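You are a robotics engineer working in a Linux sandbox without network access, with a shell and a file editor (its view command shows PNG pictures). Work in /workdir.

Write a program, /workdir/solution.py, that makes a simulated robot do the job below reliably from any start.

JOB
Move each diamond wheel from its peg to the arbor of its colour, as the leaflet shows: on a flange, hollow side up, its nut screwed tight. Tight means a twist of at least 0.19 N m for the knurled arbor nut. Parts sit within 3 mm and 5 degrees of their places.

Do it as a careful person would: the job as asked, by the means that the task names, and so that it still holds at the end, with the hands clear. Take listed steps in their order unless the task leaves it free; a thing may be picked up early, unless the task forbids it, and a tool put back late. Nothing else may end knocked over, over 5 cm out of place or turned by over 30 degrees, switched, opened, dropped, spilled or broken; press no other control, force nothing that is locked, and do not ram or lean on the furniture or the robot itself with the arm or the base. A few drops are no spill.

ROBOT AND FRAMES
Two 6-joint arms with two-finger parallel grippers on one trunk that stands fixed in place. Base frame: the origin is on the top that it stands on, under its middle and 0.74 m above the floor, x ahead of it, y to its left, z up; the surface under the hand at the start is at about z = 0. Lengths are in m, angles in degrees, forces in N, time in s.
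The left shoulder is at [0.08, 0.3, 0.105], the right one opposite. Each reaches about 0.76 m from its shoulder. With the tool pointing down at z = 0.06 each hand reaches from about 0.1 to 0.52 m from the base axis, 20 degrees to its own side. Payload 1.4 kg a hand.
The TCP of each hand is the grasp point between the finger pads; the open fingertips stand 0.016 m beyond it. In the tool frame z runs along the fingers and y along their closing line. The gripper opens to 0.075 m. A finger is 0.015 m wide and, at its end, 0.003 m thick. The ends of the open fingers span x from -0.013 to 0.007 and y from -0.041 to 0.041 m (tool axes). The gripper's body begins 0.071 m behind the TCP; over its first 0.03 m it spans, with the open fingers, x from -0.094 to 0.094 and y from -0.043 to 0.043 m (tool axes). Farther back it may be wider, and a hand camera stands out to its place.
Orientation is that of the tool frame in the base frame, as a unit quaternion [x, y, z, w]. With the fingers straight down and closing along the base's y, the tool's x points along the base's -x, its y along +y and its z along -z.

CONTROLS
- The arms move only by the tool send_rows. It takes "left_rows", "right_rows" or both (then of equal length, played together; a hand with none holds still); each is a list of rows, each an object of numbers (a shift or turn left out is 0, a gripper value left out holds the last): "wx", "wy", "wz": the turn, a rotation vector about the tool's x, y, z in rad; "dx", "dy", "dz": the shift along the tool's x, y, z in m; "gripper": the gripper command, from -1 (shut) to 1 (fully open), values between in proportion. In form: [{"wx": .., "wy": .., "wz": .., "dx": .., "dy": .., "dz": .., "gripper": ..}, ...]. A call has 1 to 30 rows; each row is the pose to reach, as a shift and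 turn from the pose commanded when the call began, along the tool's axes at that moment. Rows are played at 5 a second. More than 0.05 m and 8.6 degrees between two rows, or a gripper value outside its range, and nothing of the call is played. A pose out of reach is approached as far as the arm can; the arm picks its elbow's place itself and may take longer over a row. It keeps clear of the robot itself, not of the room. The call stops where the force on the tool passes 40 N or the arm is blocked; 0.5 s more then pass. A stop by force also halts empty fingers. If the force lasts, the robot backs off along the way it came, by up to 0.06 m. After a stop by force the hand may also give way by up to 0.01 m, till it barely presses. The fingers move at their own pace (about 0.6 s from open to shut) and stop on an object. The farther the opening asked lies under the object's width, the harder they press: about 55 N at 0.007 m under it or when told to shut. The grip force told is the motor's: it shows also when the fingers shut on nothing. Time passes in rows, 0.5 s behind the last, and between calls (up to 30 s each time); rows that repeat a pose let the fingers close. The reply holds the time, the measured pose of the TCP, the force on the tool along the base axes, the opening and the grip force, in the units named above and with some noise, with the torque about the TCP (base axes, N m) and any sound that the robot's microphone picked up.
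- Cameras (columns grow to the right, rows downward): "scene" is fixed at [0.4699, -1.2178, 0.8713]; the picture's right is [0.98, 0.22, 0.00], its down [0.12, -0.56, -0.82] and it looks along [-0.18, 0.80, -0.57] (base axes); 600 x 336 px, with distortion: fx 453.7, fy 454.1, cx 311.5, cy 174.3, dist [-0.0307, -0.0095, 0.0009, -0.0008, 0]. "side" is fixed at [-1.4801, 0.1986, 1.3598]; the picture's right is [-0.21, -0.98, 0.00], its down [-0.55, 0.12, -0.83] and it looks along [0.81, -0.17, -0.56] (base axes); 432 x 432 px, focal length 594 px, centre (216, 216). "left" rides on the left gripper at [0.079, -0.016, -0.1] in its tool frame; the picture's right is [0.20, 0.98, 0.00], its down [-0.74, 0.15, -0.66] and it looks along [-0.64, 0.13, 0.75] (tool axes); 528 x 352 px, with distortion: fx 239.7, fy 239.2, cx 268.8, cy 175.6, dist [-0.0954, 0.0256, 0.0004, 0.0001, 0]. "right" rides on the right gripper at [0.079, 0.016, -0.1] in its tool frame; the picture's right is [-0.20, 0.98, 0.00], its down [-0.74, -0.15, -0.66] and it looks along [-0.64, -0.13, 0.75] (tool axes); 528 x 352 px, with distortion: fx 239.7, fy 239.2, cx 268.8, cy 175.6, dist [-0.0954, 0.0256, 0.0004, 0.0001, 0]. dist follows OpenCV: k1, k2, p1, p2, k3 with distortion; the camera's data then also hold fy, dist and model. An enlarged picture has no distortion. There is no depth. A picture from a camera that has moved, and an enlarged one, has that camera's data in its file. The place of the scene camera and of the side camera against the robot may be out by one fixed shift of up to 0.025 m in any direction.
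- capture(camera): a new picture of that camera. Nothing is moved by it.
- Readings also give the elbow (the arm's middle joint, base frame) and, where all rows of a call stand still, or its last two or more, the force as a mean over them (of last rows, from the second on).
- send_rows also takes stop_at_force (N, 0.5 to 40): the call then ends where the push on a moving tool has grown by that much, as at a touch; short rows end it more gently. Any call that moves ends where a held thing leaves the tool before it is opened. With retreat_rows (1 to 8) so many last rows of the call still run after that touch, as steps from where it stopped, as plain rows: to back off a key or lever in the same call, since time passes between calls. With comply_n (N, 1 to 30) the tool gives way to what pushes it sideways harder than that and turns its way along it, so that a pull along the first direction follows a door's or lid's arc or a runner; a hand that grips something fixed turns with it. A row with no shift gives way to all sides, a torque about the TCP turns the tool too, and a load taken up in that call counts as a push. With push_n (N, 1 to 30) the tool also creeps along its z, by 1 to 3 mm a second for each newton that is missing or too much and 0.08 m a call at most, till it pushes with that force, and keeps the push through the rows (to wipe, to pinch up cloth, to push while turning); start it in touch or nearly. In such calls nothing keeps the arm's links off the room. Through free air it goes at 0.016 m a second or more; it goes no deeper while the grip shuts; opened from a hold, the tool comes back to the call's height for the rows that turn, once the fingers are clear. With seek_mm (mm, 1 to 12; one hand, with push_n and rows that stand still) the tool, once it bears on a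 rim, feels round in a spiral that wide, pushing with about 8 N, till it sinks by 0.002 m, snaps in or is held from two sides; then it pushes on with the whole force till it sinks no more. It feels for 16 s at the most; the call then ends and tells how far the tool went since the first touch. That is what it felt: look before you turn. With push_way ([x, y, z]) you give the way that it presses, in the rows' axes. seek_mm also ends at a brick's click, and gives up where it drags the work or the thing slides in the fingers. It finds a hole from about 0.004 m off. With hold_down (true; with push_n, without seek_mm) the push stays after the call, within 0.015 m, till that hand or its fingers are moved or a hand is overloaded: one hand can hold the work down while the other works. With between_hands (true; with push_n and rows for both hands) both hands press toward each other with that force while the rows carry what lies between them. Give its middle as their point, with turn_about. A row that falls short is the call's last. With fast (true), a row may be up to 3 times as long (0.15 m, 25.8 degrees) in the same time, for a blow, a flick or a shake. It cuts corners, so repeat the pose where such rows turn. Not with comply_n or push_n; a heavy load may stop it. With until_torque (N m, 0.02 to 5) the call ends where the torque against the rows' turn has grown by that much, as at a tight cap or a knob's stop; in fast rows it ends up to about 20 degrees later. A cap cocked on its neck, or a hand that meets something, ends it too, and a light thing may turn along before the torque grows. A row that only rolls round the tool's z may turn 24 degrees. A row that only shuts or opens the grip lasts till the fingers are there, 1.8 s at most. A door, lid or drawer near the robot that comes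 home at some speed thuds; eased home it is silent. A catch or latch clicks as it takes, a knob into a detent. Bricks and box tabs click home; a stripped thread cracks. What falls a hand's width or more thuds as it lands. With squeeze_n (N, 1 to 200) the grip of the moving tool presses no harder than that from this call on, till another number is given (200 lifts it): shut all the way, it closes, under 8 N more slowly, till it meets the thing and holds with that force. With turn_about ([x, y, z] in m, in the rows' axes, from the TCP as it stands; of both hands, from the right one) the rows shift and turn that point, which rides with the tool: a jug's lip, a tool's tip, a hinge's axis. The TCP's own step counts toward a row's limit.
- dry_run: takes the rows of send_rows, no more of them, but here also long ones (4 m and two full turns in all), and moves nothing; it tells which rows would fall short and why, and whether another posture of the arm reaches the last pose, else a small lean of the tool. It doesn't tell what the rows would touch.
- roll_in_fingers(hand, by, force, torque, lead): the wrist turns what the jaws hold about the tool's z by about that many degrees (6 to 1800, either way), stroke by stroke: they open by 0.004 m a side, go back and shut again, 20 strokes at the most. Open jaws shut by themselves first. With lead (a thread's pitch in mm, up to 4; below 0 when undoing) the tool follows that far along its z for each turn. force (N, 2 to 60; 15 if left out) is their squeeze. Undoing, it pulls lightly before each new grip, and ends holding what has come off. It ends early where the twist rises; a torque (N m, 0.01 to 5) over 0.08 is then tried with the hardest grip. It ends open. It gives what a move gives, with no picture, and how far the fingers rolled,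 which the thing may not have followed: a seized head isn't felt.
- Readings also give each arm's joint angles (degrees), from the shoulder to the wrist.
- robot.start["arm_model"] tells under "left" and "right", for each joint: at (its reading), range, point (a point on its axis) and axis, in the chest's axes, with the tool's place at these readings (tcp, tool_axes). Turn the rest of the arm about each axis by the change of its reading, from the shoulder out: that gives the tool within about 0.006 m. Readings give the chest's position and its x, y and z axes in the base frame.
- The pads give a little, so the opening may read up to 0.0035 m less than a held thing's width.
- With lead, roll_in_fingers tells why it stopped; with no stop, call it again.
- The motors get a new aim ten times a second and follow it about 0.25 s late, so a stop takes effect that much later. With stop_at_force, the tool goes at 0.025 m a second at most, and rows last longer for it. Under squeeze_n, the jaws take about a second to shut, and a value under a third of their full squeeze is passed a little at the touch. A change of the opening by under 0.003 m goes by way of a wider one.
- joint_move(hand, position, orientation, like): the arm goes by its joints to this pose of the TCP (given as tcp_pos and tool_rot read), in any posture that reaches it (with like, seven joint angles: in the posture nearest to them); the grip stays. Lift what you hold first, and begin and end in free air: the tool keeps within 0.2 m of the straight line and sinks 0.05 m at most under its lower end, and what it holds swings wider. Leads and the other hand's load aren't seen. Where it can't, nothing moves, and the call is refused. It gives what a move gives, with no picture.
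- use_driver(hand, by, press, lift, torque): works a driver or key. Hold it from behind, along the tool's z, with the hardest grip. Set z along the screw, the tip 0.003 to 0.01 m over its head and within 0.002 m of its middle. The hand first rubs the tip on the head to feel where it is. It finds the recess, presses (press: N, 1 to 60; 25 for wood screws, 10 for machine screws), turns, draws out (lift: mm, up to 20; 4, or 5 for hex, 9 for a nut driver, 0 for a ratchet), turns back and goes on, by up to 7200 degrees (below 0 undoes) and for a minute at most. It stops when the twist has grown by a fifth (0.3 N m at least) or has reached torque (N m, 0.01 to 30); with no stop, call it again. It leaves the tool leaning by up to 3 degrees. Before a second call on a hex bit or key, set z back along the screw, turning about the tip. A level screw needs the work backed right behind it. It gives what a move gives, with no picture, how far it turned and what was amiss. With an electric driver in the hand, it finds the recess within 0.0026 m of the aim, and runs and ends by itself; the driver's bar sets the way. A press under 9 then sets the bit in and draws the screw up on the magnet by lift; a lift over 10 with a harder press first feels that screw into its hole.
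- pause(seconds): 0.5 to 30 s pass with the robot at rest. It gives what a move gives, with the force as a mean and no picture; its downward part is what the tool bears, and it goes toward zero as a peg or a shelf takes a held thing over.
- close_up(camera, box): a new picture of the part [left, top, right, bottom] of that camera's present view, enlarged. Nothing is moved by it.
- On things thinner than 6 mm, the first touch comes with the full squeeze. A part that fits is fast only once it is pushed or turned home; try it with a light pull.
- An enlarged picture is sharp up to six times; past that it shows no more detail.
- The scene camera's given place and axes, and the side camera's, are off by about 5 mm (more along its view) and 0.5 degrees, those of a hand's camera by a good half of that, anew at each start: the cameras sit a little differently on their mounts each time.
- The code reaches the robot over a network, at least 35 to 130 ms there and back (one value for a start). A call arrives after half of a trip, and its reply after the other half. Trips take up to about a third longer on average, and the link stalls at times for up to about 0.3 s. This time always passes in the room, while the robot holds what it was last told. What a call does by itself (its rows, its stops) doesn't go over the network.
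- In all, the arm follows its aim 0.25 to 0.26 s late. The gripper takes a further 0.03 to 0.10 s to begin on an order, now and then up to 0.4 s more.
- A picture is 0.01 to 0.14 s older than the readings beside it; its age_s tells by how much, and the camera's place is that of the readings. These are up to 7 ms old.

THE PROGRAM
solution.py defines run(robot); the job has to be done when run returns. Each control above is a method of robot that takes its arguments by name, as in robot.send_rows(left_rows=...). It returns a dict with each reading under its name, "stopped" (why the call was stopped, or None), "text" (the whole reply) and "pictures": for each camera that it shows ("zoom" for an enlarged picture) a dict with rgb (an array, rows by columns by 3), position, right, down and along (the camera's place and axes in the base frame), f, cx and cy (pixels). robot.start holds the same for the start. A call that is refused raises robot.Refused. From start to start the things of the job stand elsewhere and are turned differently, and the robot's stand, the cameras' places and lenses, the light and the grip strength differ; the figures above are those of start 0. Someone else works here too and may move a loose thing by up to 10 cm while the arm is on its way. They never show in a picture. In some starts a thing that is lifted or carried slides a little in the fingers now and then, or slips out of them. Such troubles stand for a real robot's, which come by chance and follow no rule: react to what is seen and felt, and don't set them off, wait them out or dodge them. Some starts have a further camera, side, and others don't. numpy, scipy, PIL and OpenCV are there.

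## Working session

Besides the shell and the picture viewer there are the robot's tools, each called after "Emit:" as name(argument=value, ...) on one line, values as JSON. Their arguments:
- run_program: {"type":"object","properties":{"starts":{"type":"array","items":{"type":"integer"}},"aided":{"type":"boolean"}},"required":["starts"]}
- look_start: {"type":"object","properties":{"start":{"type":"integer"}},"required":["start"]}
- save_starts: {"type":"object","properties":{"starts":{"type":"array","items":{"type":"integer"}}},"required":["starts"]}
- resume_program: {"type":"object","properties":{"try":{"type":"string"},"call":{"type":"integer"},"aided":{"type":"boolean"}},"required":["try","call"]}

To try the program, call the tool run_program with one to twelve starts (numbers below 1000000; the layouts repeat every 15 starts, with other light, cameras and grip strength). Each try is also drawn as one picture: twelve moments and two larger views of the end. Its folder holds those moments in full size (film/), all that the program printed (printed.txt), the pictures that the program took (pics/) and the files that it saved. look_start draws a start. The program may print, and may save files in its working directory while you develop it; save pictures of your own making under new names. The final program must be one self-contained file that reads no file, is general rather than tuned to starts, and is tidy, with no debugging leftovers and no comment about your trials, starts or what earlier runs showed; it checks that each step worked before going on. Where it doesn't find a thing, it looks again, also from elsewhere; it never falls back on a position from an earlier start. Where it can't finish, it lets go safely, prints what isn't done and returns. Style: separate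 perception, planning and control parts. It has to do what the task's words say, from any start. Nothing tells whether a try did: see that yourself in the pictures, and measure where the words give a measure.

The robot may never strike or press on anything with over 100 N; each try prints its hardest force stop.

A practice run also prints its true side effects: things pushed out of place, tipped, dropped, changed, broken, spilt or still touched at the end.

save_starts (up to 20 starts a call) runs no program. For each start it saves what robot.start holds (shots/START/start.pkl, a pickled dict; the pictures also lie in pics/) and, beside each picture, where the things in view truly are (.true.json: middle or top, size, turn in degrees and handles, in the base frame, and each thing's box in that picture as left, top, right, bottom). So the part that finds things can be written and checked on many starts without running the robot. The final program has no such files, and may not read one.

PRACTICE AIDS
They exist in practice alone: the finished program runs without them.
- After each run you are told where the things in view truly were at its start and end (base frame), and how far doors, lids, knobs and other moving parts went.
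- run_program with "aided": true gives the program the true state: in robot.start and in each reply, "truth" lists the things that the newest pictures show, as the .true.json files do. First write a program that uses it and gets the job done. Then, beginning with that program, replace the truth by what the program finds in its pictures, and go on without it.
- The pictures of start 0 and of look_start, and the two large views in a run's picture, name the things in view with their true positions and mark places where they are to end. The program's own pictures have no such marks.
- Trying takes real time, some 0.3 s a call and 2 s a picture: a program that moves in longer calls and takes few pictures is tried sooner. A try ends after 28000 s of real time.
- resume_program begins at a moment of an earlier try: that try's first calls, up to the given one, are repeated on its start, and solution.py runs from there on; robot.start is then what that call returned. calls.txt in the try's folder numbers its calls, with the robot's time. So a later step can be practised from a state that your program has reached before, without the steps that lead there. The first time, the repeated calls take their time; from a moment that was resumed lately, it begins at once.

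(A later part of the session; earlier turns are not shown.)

Emit:
run_program(starts=[1,2,4,5,6,7,8,9,10,11,12,14], aided=true)

```text
start 1: the program ran to its end; ended at 966 s after 499 calls; force stops 0; side effects: none; picture: runs/016_start1/film.png
truly, at the start (base frame, m): backing flange middle [0.102, 0.039, 0.007], turned -13.0 degrees; green diamond wheel middle [0.449, -0.053, 0.038], turned -45.0 degrees; backing flange middle [0.378, 0.241, 0.007], turned -52.0 degrees; red diamond wheel middle [0.541, -0.145, 0.038], turned -45.0 degrees; backing flange middle [0.195, 0.177, 0.007], turned -77.0 degrees; blue diamond wheel middle [0.357, 0.039, 0.038], turned -45.0 degrees; knurled arbor nut middle [0.509, -0.216, 0.022], turned 140.0 degrees; knurled arbor nut middle [0.622, -0.262, 0.022], turned 162.0 degrees; knurled arbor nut middle [0.318, -0.301, 0.022], turned 102.0 degrees; clamp disc middle [0.679, -0.445, 0.013], turned -5.0 degrees; wheel magazine leaflet middle [0.603, 0.018, 0.133], turned -47.0 degrees; grinding segment middle [0.73, -0.578, 0.049], turned 45.0 degrees; grinding segment middle [0.758, -0.55, 0.049], turned 45.0 degrees
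truly, at the end (base frame, m): backing flange middle [0.036, 0.054, 0.007], turned -9.0 degrees; green diamond wheel middle [0.449, -0.053, 0.038], turned -45.0 degrees; backing flange middle [0.346, -0.156, 0.035], turned -80.0 degrees; red diamond wheel middle [0.346, -0.155, 0.056], turned -118.0 degrees; backing flange middle [0.438, -0.248, 0.035], turned -145.0 degrees; blue diamond wheel middle [0.438, -0.247, 0.056], turned -41.0 degrees; knurled arbor nut middle [0.346, -0.156, 0.072], turned 154.0 degrees; knurled arbor nut middle [0.622, -0.262, 0.022], turned 162.0 degrees; knurled arbor nut middle [0.438, -0.247, 0.072], turned 41.0 degrees
the right arm finds no free way. [56, 145, 147, 149]x28; the held thing left the tool [104]x1; out of reach. [200, 206, 213, 220]x13; no wheel can be brought to its arbor. [339, 339, 339]x3; no nut can be brought to its arbor. [487, 495, 497]x3; Not done: the flange of the green arbor. [499]x1; Not done: the wheel of the green arbor. [499]x1; Not done: the nut of the green arbor. [499]x1; calls 499 real 1162 cpu 77

start 2: the program ran to its end; ended at 761 s after 419 calls; force stops 1, the hardest at 40 N; side effects: none; picture: runs/016_start2/film.png
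truly, at the start (base frame, m): backing flange middle [0.145, -0.199, 0.007], turned 21.0 degrees; green diamond wheel middle [0.449, -0.053, 0.038], turned -45.0 degrees; backing flange middle [0.109, 0.032, 0.007], turned 135.0 degrees; red diamond wheel middle [0.541, -0.145, 0.038], turned -45.0 degrees; backing flange middle [0.061, 0.134, 0.007], turned 172.0 degrees; blue diamond wheel middle [0.357, 0.039, 0.038], turned -45.0 degrees; knurled arbor nut middle [0.379, -0.418, 0.022], turned -180.0 degrees; knurled arbor nut middle [0.231, -0.297, 0.022], turned 84.0 degrees; knurled arbor nut middle [0.616, -0.311, 0.022], turned 155.0 degrees; wheel magazine leaflet middle [0.559, 0.088, 0.133], turned -42.0 degrees; clamp disc middle [0.679, -0.445, 0.013], turned -5.0 degrees; grinding segment middle [0.73, -0.578, 0.049], turned 45.0 degrees
truly, at the end (base frame, m): backing flange middle [0.438, -0.247, 0.035], turned 13.0 degrees; green diamond wheel middle [0.449, -0.053, 0.038], turned -45.0 degrees; backing flange middle [0.346, -0.156, 0.035], turned 82.0 degrees; red diamond wheel middle [0.347, -0.155, 0.056], turned 22.0 degrees; backing flange middle [0.061, 0.134, 0.007], turned 172.0 degrees; blue diamond wheel middle [0.439, -0.247, 0.056], turned -76.0 degrees; knurled arbor nut middle [0.346, -0.156, 0.072], turned -127.0 degrees; knurled arbor nut middle [0.438, -0.247, 0.072], turned 114.0 degrees; knurled arbor nut middle [0.616, -0.311, 0.022], turned 155.0 degrees
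the right arm finds no free way. [98, 100, 102, 104]x43; the force on the tool passed its limit at 40 N (the readings [225]x1; no wheel can be brought to its arbor. [266, 266, 266]x3; no nut can be brought to its arbor. [413, 415, 417]x3; Not done: the flange of the green arbor. [419]x1; Not done: the wheel of the green arbor. [419]x1; Not done: the nut of the green arbor. [419]x1; calls 419 real 971 cpu 93

start 4: the program ran to its end; ended at 969 s after 519 calls; force stops 0; side effects: none; picture: runs/016_start4/film.png
truly, at the start (base frame, m): backing flange middle [0.23, -0.236, 0.007], turned -160.0 degrees; green diamond wheel middle [0.414, -0.088, 0.038], turned -45.0 degrees; backing flange middle [0.17, 0.116, 0.007], turned -54.0 degrees; red diamond wheel middle [0.505, -0.179, 0.038], turned -45.0 degrees; backing flange middle [0.198, 0.03, 0.007], turned 3.0 degrees; blue diamond wheel middle [0.322, 0.004, 0.038], turned -45.0 degrees; knurled arbor nut middle [0.581, -0.273, 0.022], turned -133.0 degrees; knurled arbor nut middle [0.571, -0.35, 0.022], turned 53.0 degrees; knurled arbor nut middle [0.666, -0.23, 0.022], turned -82.0 degrees; wheel magazine leaflet middle [0.551, 0.049, 0.133], turned -45.0 degrees; clamp disc middle [0.643, -0.481, 0.013], turned -5.0 degrees; grinding segment middle [0.695, -0.613, 0.049], turned 45.0 degrees; grinding segment middle [0.722, -0.586, 0.049], turned 45.0 degrees; grinding segment middle [0.75, -0.558, 0.049], turned 45.0 degrees
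truly, at the end (base frame, m): backing flange middle [0.403, -0.283, 0.035], turned 141.0 degrees; green diamond wheel middle [0.219, -0.099, 0.056], turned -18.0 degrees; backing flange middle [0.219, -0.099, 0.035], turned -61.0 degrees; red diamond wheel middle [0.311, -0.191, 0.056], turned -86.0 degrees; backing flange middle [0.311, -0.191, 0.035], turned -27.0 degrees; blue diamond wheel middle [0.403, -0.283, 0.056], turned -95.0 degrees; knurled arbor nut middle [0.219, -0.099, 0.072], turned -68.0 degrees; knurled arbor nut middle [0.311, -0.191, 0.072], turned 62.0 degrees; knurled arbor nut middle [0.403, -0.283, 0.072], turned -89.0 degrees
the nut does not show clearly in the fingers. [252]x1; calls 519 real 1237 cpu 69

start 5: the program ran to its end; ended at 778 s after 432 calls; force stops 0; side effects: none; picture: runs/016_start5/film.png
truly, at the start (base frame, m): backing flange middle [0.117, -0.084, 0.007], turned -151.0 degrees; green diamond wheel middle [0.449, -0.053, 0.038], turned -45.0 degrees; backing flange middle [0.073, 0.132, 0.007], turned -176.0 degrees; red diamond wheel middle [0.541, -0.145, 0.038], turned -45.0 degrees; backing flange middle [0.368, 0.209, 0.007], turned 85.0 degrees; blue diamond wheel middle [0.357, 0.039, 0.038], turned -45.0 degrees; knurled arbor nut middle [0.242, -0.296, 0.022], turned 49.0 degrees; knurled arbor nut middle [0.537, -0.315, 0.022], turned 24.0 degrees; knurled arbor nut middle [0.623, -0.328, 0.022], turned 36.0 degrees; clamp disc middle [0.679, -0.445, 0.013], turned -5.0 degrees; wheel magazine leaflet middle [0.606, 0.042, 0.133], turned -44.0 degrees; grinding segment middle [0.73, -0.578, 0.049], turned 45.0 degrees
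truly, at the end (base frame, m): backing flange middle [0.438, -0.248, 0.035], turned -157.0 degrees; green diamond wheel middle [0.255, -0.064, 0.056], turned 16.0 degrees; backing flange middle [0.254, -0.064, 0.035], turned 132.0 degrees; red diamond wheel middle [0.346, -0.156, 0.056], turned 46.0 degrees; backing flange middle [0.346, -0.156, 0.035], turned 78.0 degrees; blue diamond wheel middle [0.438, -0.248, 0.056], turned -51.0 degrees; knurled arbor nut middle [0.438, -0.247, 0.072], turned 11.0 degrees; knurled arbor nut middle [0.346, -0.156, 0.072], turned 144.0 degrees; knurled arbor nut middle [0.18, 0.087, 0.022], turned 151.0 degrees
the right arm finds no free way. [75, 123, 125]x3; the right arm cannot reach. [408]x1; the nut did not come to rest as it should. [422]x1; no nut can be brought to its arbor. [425, 427, 429]x3; Not done: the nut of the green arbor. [432]x1; calls 432 real 1031 cpu 60

start 6: the program ran to its end; ended at 690 s after 374 calls; force stops 0; side effects: none; picture: runs/016_start6/film.png
truly, at the start (base frame, m): backing flange middle [0.237, 0.167, 0.007], turned -16.0 degrees; green diamond wheel middle [0.414, -0.088, 0.038], turned -45.0 degrees; backing flange middle [0.188, 0.035, 0.007], turned -134.0 degrees; red diamond wheel middle [0.506, -0.18, 0.038], turned -45.0 degrees; backing flange middle [0.138, -0.242, 0.007], turned -63.0 degrees; blue diamond wheel middle [0.322, 0.004, 0.038], turned -45.0 degrees; knurled arbor nut middle [0.57, -0.367, 0.022], turned 83.0 degrees; knurled arbor nut middle [0.247, -0.447, 0.022], turned -91.0 degrees; knurled arbor nut middle [0.656, -0.314, 0.022], turned 136.0 degrees; wheel magazine leaflet middle [0.55, 0.032, 0.133], turned -48.0 degrees
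truly, at the end (base frame, m): backing flange middle [0.312, -0.191, 0.035], turned -173.0 degrees; green diamond wheel middle [0.414, -0.088, 0.038], turned -45.0 degrees; backing flange middle [0.403, -0.283, 0.035], turned 158.0 degrees; red diamond wheel middle [0.311, -0.191, 0.056], turned 34.0 degrees; backing flange middle [0.138, -0.242, 0.007], turned -63.0 degrees; blue diamond wheel middle [0.403, -0.283, 0.056], turned -102.0 degrees; knurled arbor nut middle [0.327, -0.404, 0.022], turned 68.0 degrees; knurled arbor nut middle [0.403, -0.283, 0.072], turned 6.0 degrees; knurled arbor nut middle [0.311, -0.191, 0.072], turned 157.0 degrees
no flange can be brought to its arbor. [109, 118, 120]x3; no wheel can be brought to its arbor. [174, 174, 174]x3; the nut does not show clearly in the fingers. [265]x1; no nut can be brought to its arbor. [368, 370, 372]x3; Not done: the flange of the green arbor. [374]x1; Not done: the wheel of the green arbor. [374]x1; Not done: the nut of the green arbor. [374]x1; calls 374 real 908 cpu 53

start 7: the program ran to its end; ended at 921 s after 471 calls; force stops 0; side effects: none; picture: runs/016_start7/film.png
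truly, at the start (base frame, m): backing flange middle [0.148, 0.008, 0.007], turned -160.0 degrees; green diamond wheel middle [0.449, -0.053, 0.038], turned -45.0 degrees; backing flange middle [0.159, 0.125, 0.007], turned 158.0 degrees; red diamond wheel middle [0.541, -0.145, 0.038], turned -45.0 degrees; backing flange middle [0.308, 0.157, 0.007], turned -42.0 degrees; blue diamond wheel middle [0.357, 0.039, 0.038], turned -45.0 degrees; knurled arbor nut middle [0.73, -0.264, 0.022], turned -34.0 degrees; knurled arbor nut middle [0.351, -0.354, 0.022], turned 55.0 degrees; knurled arbor nut middle [0.586, -0.26, 0.022], turned 47.0 degrees; clamp disc middle [0.679, -0.445, 0.013], turned -5.0 degrees; wheel magazine leaflet middle [0.592, 0.075, 0.133], turned -45.0 degrees; grinding segment middle [0.73, -0.578, 0.049], turned 45.0 degrees; grinding segment middle [0.758, -0.55, 0.049], turned 45.0 degrees
truly, at the end (base frame, m): backing flange middle [0.438, -0.248, 0.035], turned 132.0 degrees; green diamond wheel middle [0.255, -0.063, 0.056], turned -70.0 degrees; backing flange middle [0.347, -0.156, 0.035], turned 105.0 degrees; red diamond wheel middle [0.346, -0.155, 0.056], turned -125.0 degrees; backing flange middle [0.254, -0.064, 0.035], turned -169.0 degrees; blue diamond wheel middle [0.438, -0.247, 0.056], turned -123.0 degrees; knurled arbor nut middle [0.255, -0.064, 0.072], turned 19.0 degrees; knurled arbor nut middle [0.438, -0.247, 0.072], turned 115.0 degrees; knurled arbor nut middle [0.346, -0.156, 0.072], turned 9.0 degrees
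calls 471 real 1191 cpu 52

start 8: the program ran to its end; ended at 922 s after 465 calls; force stops 0; side effects: none; picture: runs/016_start8/film.png
truly, at the start (base frame, m): backing flange middle [0.182, 0.044, 0.007], turned 139.0 degrees; green diamond wheel middle [0.414, -0.088, 0.038], turned -45.0 degrees; backing flange middle [0.07, -0.097, 0.007], turned -141.0 degrees; red diamond wheel middle [0.506, -0.18, 0.038], turned -45.0 degrees; backing flange middle [0.207, 0.151, 0.007], turned -178.0 degrees; blue diamond wheel middle [0.322, 0.004, 0.038], turned -45.0 degrees; knurled arbor nut middle [0.389, -0.458, 0.022], turned -5.0 degrees; knurled arbor nut middle [0.532, -0.3, 0.022], turned -19.0 degrees; knurled arbor nut middle [0.678, -0.204, 0.022], turned -139.0 degrees; clamp disc middle [0.643, -0.481, 0.013], turned -5.0 degrees; wheel magazine leaflet middle [0.521, 0.05, 0.133], turned -47.0 degrees; grinding segment middle [0.695, -0.613, 0.049], turned 45.0 degrees; grinding segment middle [0.722, -0.586, 0.049], turned 45.0 degrees; grinding segment middle [0.75, -0.558, 0.049], turned 45.0 degrees
truly, at the end (base frame, m): backing flange middle [0.403, -0.282, 0.035], turned 72.0 degrees; green diamond wheel middle [0.22, -0.099, 0.056], turned -19.0 degrees; backing flange middle [0.22, -0.099, 0.035], turned -96.0 degrees; red diamond wheel middle [0.312, -0.191, 0.056], turned 3.0 degrees; backing flange middle [0.311, -0.191, 0.035], turned -177.0 degrees; blue diamond wheel middle [0.403, -0.283, 0.056], turned -97.0 degrees; knurled arbor nut middle [0.403, -0.283, 0.072], turned 17.0 degrees; knurled arbor nut middle [0.311, -0.191, 0.072], turned -85.0 degrees; knurled arbor nut middle [0.219, -0.099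, 0.072], turned -105.0 degrees
out of reach. [47]x1; the right arm finds no free way. [109, 111]x2; calls 465 real 1190 cpu 47

start 9: the program ran to its end; ended at 1651 s after 1058 calls; force stops 0; side effects: none; picture: runs/016_start9/film.png
truly, at the start (base frame, m): backing flange middle [0.087, 0.545, 0.007], turned -145.0 degrees; green diamond wheel middle [0.38, 0.295, 0.038], turned -90.0 degrees; backing flange middle [0.315, 0.284, 0.007], turned -12.0 degrees; red diamond wheel middle [0.38, 0.165, 0.038], turned -90.0 degrees; backing flange middle [0.185, 0.557, 0.007], turned 33.0 degrees; blue diamond wheel middle [0.38, 0.425, 0.038], turned -90.0 degrees; knurled arbor nut middle [0.489, -0.043, 0.022], turned 13.0 degrees; knurled arbor nut middle [0.097, 0.091, 0.022], turned 101.0 degrees; knurled arbor nut middle [0.154, 0.19, 0.022], turned 159.0 degrees; grinding segment middle [0.402, -0.275, 0.049], turned 0.0 degrees; grinding segment middle [0.363, -0.275, 0.049], turned 0.0 degrees; grinding segment middle [0.324, -0.275, 0.049], turned 0.0 degrees; grinding segment middle [0.285, -0.275, 0.049], turned 0.0 degrees; segment holder middle [0.305, -0.275, 0.011], turned -90.0 degrees; wheel magazine leaflet middle [0.548, 0.345, 0.133], turned -91.0 degrees; grinding segment middle [0.246, -0.275, 0.049], turned 0.0 degrees
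truly, at the end (base frame, m): green diamond wheel middle [0.235, 0.425, 0.056], turned -47.0 degrees; backing flange middle [0.235, 0.295, 0.035], turned 12.0 degrees; red diamond wheel middle [0.235, 0.295, 0.056], turned -56.0 degrees; blue diamond wheel middle [0.235, 0.165, 0.056], turned -154.0 degrees; knurled arbor nut middle [0.24, 0.298, 0.079], turned 77.0 degrees; knurled arbor nut middle [0.235, 0.425, 0.072], turned -155.0 degrees; knurled arbor nut middle [0.235, 0.165, 0.072], turned 138.0 degrees; brass wedge middle [0.205, -0.64, 0.026], turned 0.0 degrees; wedge holder middle [0.305, -0.666, 0.009], turned -90.0 degrees
the held thing left the tool [137]x1; the nut did not come to rest as it should. [449]x1; no nut can be brought to its arbor. [849, 977, 1055]x3; Not done: the nut of the red arbor. [1058]x1; calls 1058 real 2489 cpu 673

start 10: the program ran to its end; ended at 10 s after 41 calls; force stops 0; side effects: none; picture: runs/016_start10/film.png
truly, at the start (base frame, m): backing flange middle [0.11, -0.019, 0.007], turned -15.0 degrees; green diamond wheel middle [0.414, -0.088, 0.038], turned -45.0 degrees; backing flange middle [0.2, 0.182, 0.007], turned 158.0 degrees; red diamond wheel middle [0.506, -0.18, 0.038], turned -45.0 degrees; backing flange middle [0.143, -0.145, 0.007], turned -176.0 degrees; blue diamond wheel middle [0.322, 0.004, 0.038], turned -45.0 degrees; knurled arbor nut middle [0.239, -0.286, 0.022], turned -133.0 degrees; knurled arbor nut middle [0.619, -0.327, 0.022], turned -89.0 degrees; knurled arbor nut middle [0.497, -0.423, 0.022], turned -10.0 degrees; wheel magazine leaflet middle [0.572, -0.004, 0.133], turned -46.0 degrees; clamp disc middle [0.643, -0.481, 0.013], turned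 -5.0 degrees; grinding segment middle [0.695, -0.613, 0.049], turned 45.0 degrees
truly, at the end (base frame, m): backing flange middle [0.11, -0.019, 0.007], turned -15.0 degrees; green diamond wheel middle [0.414, -0.088, 0.038], turned -45.0 degrees; backing flange middle [0.2, 0.182, 0.007], turned 158.0 degrees; red diamond wheel middle [0.506, -0.18, 0.038], turned -45.0 degrees; backing flange middle [0.143, -0.145, 0.007], turned -176.0 degrees; blue diamond wheel middle [0.322, 0.004, 0.038], turned -45.0 degrees; knurled arbor nut middle [0.239, -0.286, 0.022], turned -133.0 degrees; knurled arbor nut middle [0.619, -0.327, 0.022], turned -89.0 degrees; knurled arbor nut middle [0.497, -0.423, 0.022], turned -10.0 degrees; wheel magazine leaflet middle [0.572, -0.004, 0.133], turned -46.0 degrees; clamp disc middle [0.643, -0.481, 0.013], turned -5.0 degrees; grinding segment middle [0.695, -0.613, 0.049], turned 45.0 degrees
     ~~~~~~~^^^^^^^
  File "/workdir/dev/lib.py", line 1939, in run
    Job(robot, room).work()
    ~~~~~~~~~~~~~~~~~~~~~^^
  File "/workdir/dev/lib.py", line 1925, in work
    self.attempt(self.survey, lambda: not self.room.missing)
    ~~~~~~~~~~~~^^^^^^^^^^^^^^^^^^^^^^^^^^^^^^^^^^^^^^^^^^^^
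  File "/workdir/dev/lib.py", line 1916, in attempt
    return action(*arguments)
  File "/workdir/dev/lib.py", line 1841, in survey
    shot = self.eyes.look(arm)
  File "/workdir/dev/wrap.py", line 24, in g
    t=time.process_time();b=before(*a,**k) if before else None
                            ~~~~~~^^^^^^^^
  File "/workdir/dev/wrap.py", line 47, in <lambda>
    wrap(Eyes,'look',lambda e,arm,focus=None:(arm.model.expect(arm.reading,arm.sense)[0],len(arm.model.sightings)),a_look)
                                              ^^^^^^^^^
AttributeError: 'NoneType' object has no attribute 'model'

the left arm finds no free way. [41]x1; calls 41 real 68 cpu 9

start 11: the program ran to its end; ended at 818 s after 458 calls; force stops 0; side effects: none; picture: runs/016_start11/film.png
truly, at the start (base frame, m): backing flange middle [0.133, 0.039, 0.007], turned 119.0 degrees; green diamond wheel middle [0.378, -0.053, 0.038], turned -45.0 degrees; backing flange middle [0.048, 0.149, 0.007], turned -99.0 degrees; red diamond wheel middle [0.47, -0.145, 0.038], turned -45.0 degrees; backing flange middle [0.144, -0.194, 0.007], turned 15.0 degrees; blue diamond wheel middle [0.286, 0.039, 0.038], turned -45.0 degrees; knurled arbor nut middle [0.62, -0.261, 0.022], turned -116.0 degrees; knurled arbor nut middle [0.486, -0.336, 0.022], turned 18.0 degrees; knurled arbor nut middle [0.381, -0.371, 0.022], turned 125.0 degrees; clamp disc middle [0.608, -0.445, 0.013], turned -5.0 degrees; wheel magazine leaflet middle [0.517, 0.024, 0.133], turned -45.0 degrees; grinding segment middle [0.659, -0.578, 0.049], turned 45.0 degrees; grinding segment middle [0.687, -0.55, 0.049], turned 45.0 degrees; segment holder middle [0.728, -0.509, 0.011], turned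 -45.0 degrees; grinding segment middle [0.77, -0.468, 0.049], turned 45.0 degrees; grinding segment middle [0.797, -0.44, 0.049], turned 45.0 degrees
truly, at the end (base frame, m): backing flange middle [0.184, -0.064, 0.035], turned 81.0 degrees; green diamond wheel middle [0.184, -0.064, 0.056], turned -26.0 degrees; backing flange middle [0.048, 0.149, 0.007], turned -99.0 degrees; red diamond wheel middle [0.47, -0.145, 0.038], turned -45.0 degrees; backing flange middle [0.367, -0.248, 0.035], turned 22.0 degrees; blue diamond wheel middle [0.367, -0.247, 0.056], turned -95.0 degrees; knurled arbor nut middle [0.086, 0.061, 0.022], turned 19.0 degrees; knurled arbor nut middle [0.368, -0.247, 0.072], turned 63.0 degrees; knurled arbor nut middle [0.184, -0.064, 0.072], turned -159.0 degrees
the right arm finds no free way. [96, 98, 100, 102]x43; no wheel can be brought to its arbor. [226, 226, 226]x3; the nut does not show clearly in the fingers. [344]x1; no nut can be brought to its arbor. [451, 453, 455]x3; Not done: the flange of the red arbor. [458]x1; Not done: the wheel of the red arbor. [458]x1; Not done: the nut of the red arbor. [458]x1; calls 458 real 1090 cpu 100

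start 12: the program ran to its end; ended at 1021 s after 508 calls; force stops 0; side effects: none; picture: runs/016_start12/film.png
truly, at the start (base frame, m): backing flange middle [0.27, 0.549, 0.007], turned -88.0 degrees; green diamond wheel middle [0.38, 0.295, 0.038], turned -90.0 degrees; backing flange middle [0.015, 0.467, 0.007], turned -52.0 degrees; red diamond wheel middle [0.38, 0.165, 0.038], turned -90.0 degrees; backing flange middle [0.517, 0.588, 0.007], turned 21.0 degrees; blue diamond wheel middle [0.38, 0.425, 0.038], turned -90.0 degrees; knurled arbor nut middle [0.322, 0.08, 0.022], turned 55.0 degrees; knurled arbor nut middle [0.482, 0.004, 0.022], turned -36.0 degrees; knurled arbor nut middle [0.308, 0.322, 0.022], turned 89.0 degrees; grinding segment middle [0.402, -0.275, 0.049], turned 0.0 degrees; grinding segment middle [0.363, -0.275, 0.049], turned 0.0 degrees; grinding segment middle [0.324, -0.275, 0.049], turned 0.0 degrees; grinding segment middle [0.285, -0.275, 0.049], turned 0.0 degrees; wheel magazine leaflet middle [0.548, 0.311, 0.133], turned -93.0 degrees; segment holder middle [0.305, -0.275, 0.011], turned -90.0 degrees; grinding segment middle [0.246, -0.275, 0.049], turned 0.0 degrees
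truly, at the end (base frame, m): backing flange middle [0.235, 0.295, 0.035], turned -128.0 degrees; green diamond wheel middle [0.235, 0.425, 0.056], turned -56.0 degrees; backing flange middle [0.235, 0.165, 0.035], turned 148.0 degrees; red diamond wheel middle [0.235, 0.295, 0.056], turned -64.0 degrees; backing flange middle [0.235, 0.425, 0.035], turned -93.0 degrees; blue diamond wheel middle [0.235, 0.165, 0.056], turned -59.0 degrees; knurled arbor nut middle [0.235, 0.425, 0.072], turned 131.0 degrees; knurled arbor nut middle [0.235, 0.295, 0.072], turned 160.0 degrees; knurled arbor nut middle [0.235, 0.165, 0.072], turned 52.0 degrees; brass wedge middle [0.205, -0.64, 0.026], turned 0.0 degrees; wedge holder middle [0.305, -0.666, 0.009], turned -90.0 degrees
the held thing left the tool [109, 204]x2; calls 508 real 1261 cpu 63

start 14: the program ran to its end; ended at 901 s after 515 calls; force stops 0; side effects: none; picture: runs/016_start14/film.png
truly, at the start (base frame, m): backing flange middle [0.149, -0.143, 0.007], turned -75.0 degrees; green diamond wheel middle [0.414, -0.018, 0.038], turned -45.0 degrees; backing flange middle [0.174, 0.218, 0.007], turned 174.0 degrees; red diamond wheel middle [0.506, -0.11, 0.038], turned -45.0 degrees; backing flange middle [0.272, 0.247, 0.007], turned -125.0 degrees; blue diamond wheel middle [0.322, 0.074, 0.038], turned -45.0 degrees; knurled arbor nut middle [0.267, -0.34, 0.022], turned 124.0 degrees; knurled arbor nut middle [0.565, -0.22, 0.022], turned 33.0 degrees; knurled arbor nut middle [0.296, -0.249, 0.022], turned 69.0 degrees; clamp disc middle [0.643, -0.41, 0.013], turned -5.0 degrees; wheel magazine leaflet middle [0.569, 0.074, 0.133], turned -46.0 degrees; grinding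 segment middle [0.695, -0.543, 0.049], turned 45.0 degrees; grinding segment middle [0.722, -0.515, 0.049], turned 45.0 degrees; grinding segment middle [0.75, -0.488, 0.049], turned 45.0 degrees; segment holder middle [0.764, -0.474, 0.011], turned -45.0 degrees; grinding segment middle [0.805, -0.432, 0.049], turned 45.0 degrees
truly, at the end (base frame, m): green diamond wheel middle [0.219, -0.029, 0.056], turned 17.0 degrees; backing flange middle [0.311, -0.12, 0.035], turned -42.0 degrees; red diamond wheel middle [0.427, -0.136, 0.023], turned -8.0 degrees; backing flange middle [0.219, -0.029, 0.035], turned -27.0 degrees; blue diamond wheel middle [0.403, -0.212, 0.056], turned -139.0 degrees; knurled arbor nut middle [0.403, -0.212, 0.072], turned 108.0 degrees; knurled arbor nut middle [0.219, -0.028, 0.072], turned -85.0 degrees; knurled arbor nut middle [0.296, -0.249, 0.022], turned 69.0 degrees
the held thing left the tool [276]x1; no wheel can be brought to its arbor. [280, 282, 284]x3; no nut can be brought to its arbor. [463, 505, 513]x3; Not done: the wheel of the red arbor. [515]x1; Not done: the nut of the red arbor. [515]x1; calls 515 real 1220 cpu 112
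```

```bash
cd /workdir && ls && wc -l src/*.py && ls runs | tail -30 && cat build.sh && cat lg
```

```text
build.sh
dev
kin0.py
lg
mont.py
pics
runs
shots
solution.py
src
start0
t.py
t2.py
t3.py
v
   102 src/10_geometry.py
    46 src/15_kinematics.py
   181 src/20_shapes.py
   165 src/30_pictures.py
   207 src/35_search.py
    80 src/40_calibration.py
   207 src/45_eyes.py
   118 src/50_room.py
   150 src/55_motion.py
   133 src/60_grips.py
   178 src/70_arm.py
   372 src/80_job.py
  1939 total
010_start13
011_start13
012_start0
013_start0
013_start1
013_start12
013_start3
013_start7
013_start9
014_start1
014_start11
014_start12
014_start2
014_start3
014_start4
014_start7
014_start9
015_start2
016_start1
016_start10
016_start11
016_start12
016_start14
016_start2
016_start4
016_start5
016_start6
016_start7
016_start8
016_start9
#!/bin/sh
cd /workdir; cat src/*.py > dev/lib.py
#!/bin/bash
# lg RUN FROM TO [exclude-regex]
awk -v a=$2 -v b=$3 '{n=substr($2,2)+0} n>=a && n<=b' /workdir/runs/$1/log.txt | grep -Ev "${4:-XXXX}" | cut -c7-${W:-190}
```

```bash
cd /workdir && cat src/80_job.py
```

```text
# ----------------------------------------------------------------- control: the skills

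def upright_at(arm, point, wanted=UP):
    """The tool's pose that puts the held part's foot at a point, with its axis as wanted."""
    part = arm.tool @ arm.load[1]
    part = nudge(part, np.r_[np.cross(part[:3, 2], wanted), point - part[:3, 3]])
    return part @ inverse(arm.load[1])


class Skills:
    """What one hand does with a part: take it, put it down, set it on an arbor, screw it tight."""

    def __init__(self, room, eyes, arm):
        self.room, self.eyes, self.arm = room, eyes, arm

    def approach(self, reach):
        """Travel to the posture from which the hand is to come down."""
        self.arm.travel_to(reach.joints, onward=[self.arm.model.joints_for(reach.place @ inverse(reach.grip.hold))])

    def take(self, part, pick):
        """Take a part as planned. Tells whether it still lay as the plan has it."""
        arm = self.arm
        arm.set_jaws(pick.opening)
        self.approach(pick)
        missing = len(self.room.missing)
        if not self.eyes.measure(arm, part) or len(self.room.missing) > missing:
            return False
        turn, moved = np.cross(pick.place[:3, 2], part.pose[:3, 2]), part.at - pick.place[:3, 3]
        tool = nudge(pick.place, np.r_[turn, moved]) @ inverse(pick.grip.hold)
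        if length(moved) > 6 * MM or length(turn) > 6 * DEG:
            return False
        pads = np.array((0, 0, 0.01))
        arm.trim(pads, carry(tool, pads) + UP * PICK_RISE, 2.5 * MM, 12 * MM)
        arm.slide_to(shift(z=2.5 * MM) @ tool)
        arm.trim(pads, carry(tool, pads), 1.2 * MM, 1.3 * MM)
        arm.mover.shunned.append(arm.model.joints_for(tool))         # should this fail, try another way next
        if length(carry(arm.tool, pads) - carry(tool, pads)) > 5 * MM:
            raise Setback(f"the fingers did not get round the {part}")
        arm.set_jaws(0, squeeze_n=200)
        if abs(arm.opening - pick.grip.width) > 4 * MM:
            arm.set_jaws(pick.opening)
            raise Setback(f"the fingers did not close on the {part}")
        arm.mover.shunned.clear()
        hold = inverse(arm.tool) @ part.pose
        hold = nudge(hold, np.r_[np.cross(hold[:3, 2], hold[:3, 2] * (1, 0, 1)), 0, pick.grip.hold[1, 3] - hold[1, 3], 0])
        post = self.room.post_in(part)
        part.held, part.seat, arm.load, arm.grip = True, None, (part, hold), pick.grip
        arm.rise(max(PICK_RISE, post.shape.height + HOVER - part.at[2] if post else 0))
        return True

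    def see_load(self, goal):
        part = self.arm.load[0]
        if not self.arm.holds():
            raise Setback(f"the {part} slipped out of the fingers")
        focus = [ball_round(goal.arbor.at + UP * 0.02, 0.04)] if goal.arbor else []
        if not self.eyes.measure_load(self.arm, focus) and goal.arbor:
            raise Setback(f"the {part} does not show clearly in the fingers")

    def put(self, goal):
        """Carry the held part to a goal, let it go there and see that it stays."""
        arm, part = self.arm, self.arm.load[0]
        for _ in range(3):
            hold = arm.load[1]
            ways = reaches(arm.mover, arm.grip._replace(hold=hold), goal.pose, goal.rise, spare=0)
            if not ways:
                raise Setback(f"the {part} cannot be put down as it is held")
            self.approach(ways[0])
            self.see_load(goal)
            if length(gap(hold, arm.load[1]) * (0.05, 0.05, 0.05, 1, 1, 1)) < 8 * MM:
                break
        if goal.arbor:
            self.thread_on(goal)
        self.lower(goal)
        arm.set_jaws(ways[0].opening)
        arm.load = None
        self.room.place(part, goal.pose)
        if part.kind != "nut" or not goal.arbor:
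            arm.rise(goal.rise)
        if not self.eyes.measure(arm, part) or part.seat is not goal.arbor:
            raise Setback(f"the {part} did not come to rest as it should")

    def thread_on(self, goal):
        """Bring the held part's bore over the stud and down until the stud is inside."""
        arm, top = self.arm, goal.arbor.at + UP * STUD_TOP
        for aside in np.vstack([0 * UP, circle(4) * 1.3 * MM]) @ arm.tool[:3, :3].T * (1, 1, 0):
            arm.slide_to(upright_at(arm, top + UP * 8 * MM))
            self.see_load(goal)
            mouth = arm.load[1][:3, 3]
            sinking = arm.swings(mouth)[1]
            arm.trim(mouth, top + aside + sinking * 4.5 * MM / sinking[2], 0.6 * MM, 2 * MM)
            pressed = arm.raised((top - carry(arm.tool, mouth))[2] - 9 * MM)
            arm.follow([pressed], 3 * MM, free=False)
            for radius in (2 * MM, 5 * MM, 0):
                if carry(arm.tool, mouth)[2] < top[2] - 5 * MM:
                    return
                if radius:
                    rocking = circle(8)[:, :2] * radius / length(arm.swings(mouth)[3:5]) @ np.eye(6)[3:5]
                    arm.follow([pressed, *(pressed + rocking), pressed], radius * 0.5, free=False)
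            arm.rise(HOVER)
        raise Setback(f"the {arm.load[0]} did not go over the stud")

    def lower(self, goal):
        """Let the held part down until it is on its seat, or all but."""
        arm, foot = self.arm, goal.pose[:3, 3]
        for press in (0, 2 * MM, 4 * MM):
            arm.slide_to(upright_at(arm, foot - UP * press, goal.pose[:3, 2]), free=False)
            if (arm.tool @ arm.load[1])[2, 3] < foot[2] + 1.5 * MM:
                break

    def screw(self, nut):
        """Run a nut down its thread stroke by stroke, until it is on the wheel and stands the twist."""
        arm, arbor = self.arm, nut.seat
        ways = plan_stroke(arm.mover, nut, arbor)
        if len(ways) < 6:
            raise Setback("the hand has no room to turn the nut")
        hold, middle = ways[0].grip.hold, len(ways) // 2
        opening = ways[0].grip.width + 18 * MM

        def postures(height):
            return arm.model.joints_for(np.array([shift(z=height - SEATS["nut"]) @ way.place @ inverse(hold) for way in ways]))

        def take_hold(index, height, squeeze):
            stroke = postures(height + MM)
            here = np.argmin(abs(stroke[:, 5] - arm.joints[5]))
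            arm.follow(stroke[np.linspace(here, index, abs(here - index) + 1).round().astype(int)], 0.033)
            arm.trim(hold[:3, 3], arbor.at + UP * (height + MM), 1.8 * MM, 2.5 * MM)
            arm.set_jaws(0, squeeze_n=squeeze)
            if abs(arm.opening - ways[0].grip.width) > 4 * MM:
                arm.set_jaws(opening)
                raise Setback("the fingers did not close on the nut")

        if length(arm.tool[:3, 3] - carry(nut.pose, UP * 0.04)) > 0.012:
            above = reaches(arm.mover, ways[0].grip, nut.pose, PICK_RISE, [nut])
            if not above:
                raise Setback("the hand has no room above the nut")
            arm.travel_to(above[0].joints, opening)
            arm.slide_to(above[0].place @ inverse(hold))
        arm.set_jaws(opening)
        height = np.clip(nut.at[2], SEATS["nut"], THREAD_TOP)
        advance = THREAD_LEAD * (len(ways) - 1) / 48
        for _ in range(int(10 * MM / advance)):
            take_hold(0, height, TURNING_SQUEEZE)
            height = max(height - advance, SEATS["nut"])
            arm.follow(postures(height - 1.5 * MM), 0.033, free=False)
            resisted = -arm.twist > 0.2
            arm.set_jaws(opening)
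            if resisted:
                take_hold(middle - 1, height, 200)
                twist = self.test_twist(arbor)
                arm.set_jaws(opening)
                if twist > PROOF_TWIST:
                    break
        else:
            twist = 0
        arm.rise(PICK_RISE)
        self.room.place(nut, shift(z=height) @ arbor.pose)
        if not self.eyes.measure(arm, nut) or nut.seat is not arbor or nut.at[2] > SEATS["nut"] + 2.5 * MM:
            raise Setback("the nut did not come down on the wheel")
        if twist <= PROOF_TWIST:
            raise Setback("the nut did not get tight")
        nut.tight = True

    def test_twist(self, arbor):
        """Turn the held nut a little farther. Gives the twist that it stood."""
        arm = self.arm
        tool, offset = arm.tool, arm.command - arm.joints
        for turn in np.arange(4, 21, 2) * DEG:
            turned = arbor.pose @ hinge(2, -turn) @ inverse(arbor.pose) @ tool
            arm.play([arm.model.joints_for(turned) + offset] * 3)
            if -arm.twist > PROOF_TWIST:
                break
        return -arm.twist


TURNING_SQUEEZE = 25                 # N: the pads slip on the knurl before the thread takes harm
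PROOF_TWIST = 0.55                   # N m as read: the 0.19 asked for, the wrist's friction and a margin


# -------------------------------------------------------------------- control: the job

def first_look(pictures):
    """The room as some pictures show it, or None where the station does not show in them."""
    views = {name: View(picture) for name, picture in pictures.items()}
    cameras = {name: camera_pose(picture) for name, picture in pictures.items()}
    plate = find_plate(views.values(), cameras.values())
    if plate is None:
        return None
    room = Room(inverse(plate))
    shots = {name: Shot([views[name]], room.stand @ cameras[name], spread((3 if name in FEET else 1) * DEG, 19 * MM))
             for name in views}
    for arbor, colour in zip(room.arbors, colour_order(shots.values(), 0, 15 * MM)):
        arbor.colour = colour
    for peg, colour in zip(room.pegs, colour_order(shots.values(), PEG_ROW, 38 * MM)):
        room.missing.append(Body("wheel", WHEEL, None, colour))
        room.place(room.missing[0], shift(z=PEG_SEAT) @ peg.pose)
    room.missing = [Body(kind, SHAPES[kind], None) for kind in ("nut", "flange") for _ in room.arbors]
    aligned = {}
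    for name, shot in shots.items():
        camera = align_by_paint(views[name], shot.camera, shot.cov, room.bodies())
        fit = fit_scene(shot.views, camera, shot.cov, room.bodies(), 5 * MM)
        if sum(is_seen(fit, body) for body in room.bodies() if body.colour is not None) >= 2:
            aligned[name] = Shot(shot.views, fit.camera, fit.camera_cov)
    leaflet = find_leaflet([shot for name, shot in aligned.items() if name != "side"], room.leaflet.pose, (0.13, 0.056, 8 * DEG))
    if leaflet is None:
        return None
    plates = np.array([cameras[name] @ inverse(shot.camera) for name, shot in aligned.items()])
    row = np.array([0.1 if name in FEET else 1 for name in aligned]) @ plates[:, :3, 0]
    room.stand = inverse(hinge(2, np.arctan2(row[1], row[0]), plates[:, :3, 3].mean(0) * (1, 1, 0)))
    room.leaflet.pose = leaflet
    room.cameras = {name: shot[1:] for name, shot in aligned.items() if name not in FEET}
    return room


class Job:
    """The whole job: look round, then flanges, wheels and nuts, each step tried again if it fails."""

    def __init__(self, robot, room):
        self.robot, self.room = robot, room
        self.arms = sorted((Arm(robot, name, room) for name in FEET), key=lambda arm: length(arm.model.foot[:2, 3]))
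        self.eyes = Eyes(robot, room, self.arms)
        self.random = np.random.default_rng(0)
        self.working, self.awake = None, []
        self.setbacks = Counter()    # for each part, and for each kind when nothing could be done
        self.given_up = set()        # parts that a whole survey did not find

    def use(self, arm):
        """Make an arm the working one: the other goes to rest, and this one gets to know itself."""
        other = next(each for each in self.arms if each is not arm)
        if self.working is not arm:
            other.mover.other_arm = arm.balls()
            other.travel_to(other.mover.rest_posture())
            arm.mover.other_arm = other.balls()
            other.mover.other_arm = arm.mover.balls(arm.mover.rest_posture(), arm.mover.hand_balls(FULL_OPENING))
            self.working = arm
        if arm not in self.awake:
            self.wake(arm)
        return Skills(self.room, self.eyes, arm)

    def wake(self, arm):
        """Look at the station and at the fingers from several postures, to learn the arm's errors."""
        marks = np.array([post.at + UP * 0.075 for post in self.room.arbors + self.room.pegs])
        views = fingers = 0
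        for turn in range(10):
            arm.travel_to(arm.mover.viewpoint(marks, np.ones(len(marks)), self.random), (0.045, 0.025, 0.06)[turn % 3])
            known = len(arm.model.sightings)
            shot = self.eyes.look(arm)
            if len(arm.model.sightings) > known:
                views += 1
                self.eyes.review(shot)
                self.eyes.search(arm.name, shot)
            fingers += fingers < 3 and self.eyes.study_fingers(arm)
            if views >= 4 and (fingers >= 3 or turn >= 6):
                self.awake.append(arm)
                return
        raise Setback(f"the {arm.name} hand's camera does not see the station")

    def survey(self, enough):
        """Look over the bench, from one place after another, until enough has been found."""
        room, arm = self.room, self.working
        cells = level_grid((-0.48, -0.3), (0.44, 0.38), 0.02, 0.03).reshape(-1, 3)
        cells = cells[room.distance(cells) > 5 * MM]
        weights = sum(np.exp(-(length(cells - (0, 0.05, 0)) / 0.45) ** 2) if part.pose is None
                      else 0.1 + 10 * np.exp(-(length((cells - part.at)[:, :2]) / 0.11) ** 2) for part in room.missing)
        for turn in range(17):
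            for name in room.cameras if turn % 4 == 3 and not enough() else ():
                self.eyes.overlook(name)
            if enough():
                return
            if turn in (9, 13):
                arm = self.use(next(each for each in self.arms if each is not arm)).arm
            if turn:
                arm.travel_to(arm.mover.viewpoint(cells, weights, self.random))
            shot = self.eyes.look(arm)
            self.eyes.search(arm.name, shot)
            if turn:
                weights = weights * np.where(well_shown(shot.camera, cells) & room.in_sight(cells, shot.camera[:3, 3]), 0.1, 1)

    def choices(self, kind):
        """Pairs of a loose part and an arbor that is ready for it, the most promising first."""
        room, below = self.room, list(SHAPES)[:list(SHAPES).index(kind)]
        arbors = [a for a in room.arbors if not room.on(a, kind) and all(room.on(a, lower) for lower in below)]
        pairs = [(part, arbor) for part in room.all_of(kind) for arbor in arbors
                 if part.seat not in room.arbors and part.colour in (None, arbor.colour)]
        foot = self.arms[0].model.foot[:3, 3]
        return sorted(pairs, key=lambda pair: (self.setbacks[pair[0]], length(pair[0].at - foot), -length(pair[1].at - foot)))

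    def step(self, kind):
        """One piece of work towards having that kind of part on every arbor."""
        room = self.room
        if self.working and self.working.load:
            return self.recover()
        for nut in room.all_of("nut") if kind == "nut" else ():
            if nut.seat in room.arbors and not nut.tight and self.setbacks[nut] < 8:
                self.setbacks[nut] += 1
                return self.use(self.arms[0]).screw(nut)
        if set(room.missing) - self.given_up:
            self.use(self.working or self.arms[0])
            self.survey(lambda: not set(room.missing) - self.given_up)
            self.given_up = set(room.missing)
        for part, arbor in self.choices(kind):
            transfer = plan_transfer(room, self.arms, part, arbor)
            if transfer and transfer.arm not in self.awake:
                return self.use(transfer.arm)
            if transfer:
                skills = self.use(transfer.arm)
                self.setbacks[part] += 1
                if skills.take(part, transfer.pick):
                    skills.put(transfer.goal)
                self.setbacks[part] -= 1
                return None
        self.start_afresh(kind)
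        raise Setback(f"no {kind} can be brought to its arbor")

    def start_afresh(self, kind):
        """Forget what has failed, and where the loose parts of a kind lie."""
        self.setbacks[kind] += 1
        self.given_up = set()
        for arm in self.arms:
            arm.mover.shunned.clear()
        for part in self.room.all_of(kind):
            if not part.seat:
                self.room.lose(part)

    def recover(self):
        """After a setback: get the hand clear, and put down what it still holds."""
        arm = self.working
        if arm is None:
            return
        arm.track_load()
        if arm.load and not arm.holds():
            self.room.lose(arm.load[0])
            arm.load = None
        if not arm.load and arm.opening < 5 * MM:
            arm.set_jaws(0.02)
        low = arm.mover.height(arm.joints, arm.mover.hand_balls(arm.opening, arm.load))
        if low < STUD_TOP + 5 * MM:
            arm.rise(STUD_TOP + HOVER - low)
        if arm.load:
            Skills(self.room, self.eyes, arm).put(plan_put_down(self.room, arm))

    def undone(self, kind):
        return [arbor for arbor in self.room.arbors
                if not self.room.on(arbor, kind) or (kind == "nut" and not self.room.on(arbor, kind).tight)]

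    def attempt(self, action, *arguments):
        for _ in range(3):
            try:
                return action(*arguments)
            except (Setback, self.robot.Refused) as trouble:
                print(f"Setback: {trouble}.")
                action, arguments = self.recover, ()

    def work(self):
        for name in self.room.cameras:
            self.eyes.overlook(name)
        self.attempt(self.use, self.arms[0])
        self.attempt(self.survey, lambda: not self.room.missing)
        for kind in SHAPES:
            for _ in range(45):
                if not self.undone(kind) or self.setbacks[kind] > 2:
                    break
                self.attempt(self.step, kind)
        self.attempt(lambda: self.working.travel_to(self.working.mover.rest_posture()))
        for kind in SHAPES:
            for arbor in self.undone(kind):
                print(f"Not done: the {kind} of the {arbor}.")


def run(robot):
    room = first_look(robot.start["pictures"])
    Job(robot, room).work()
```

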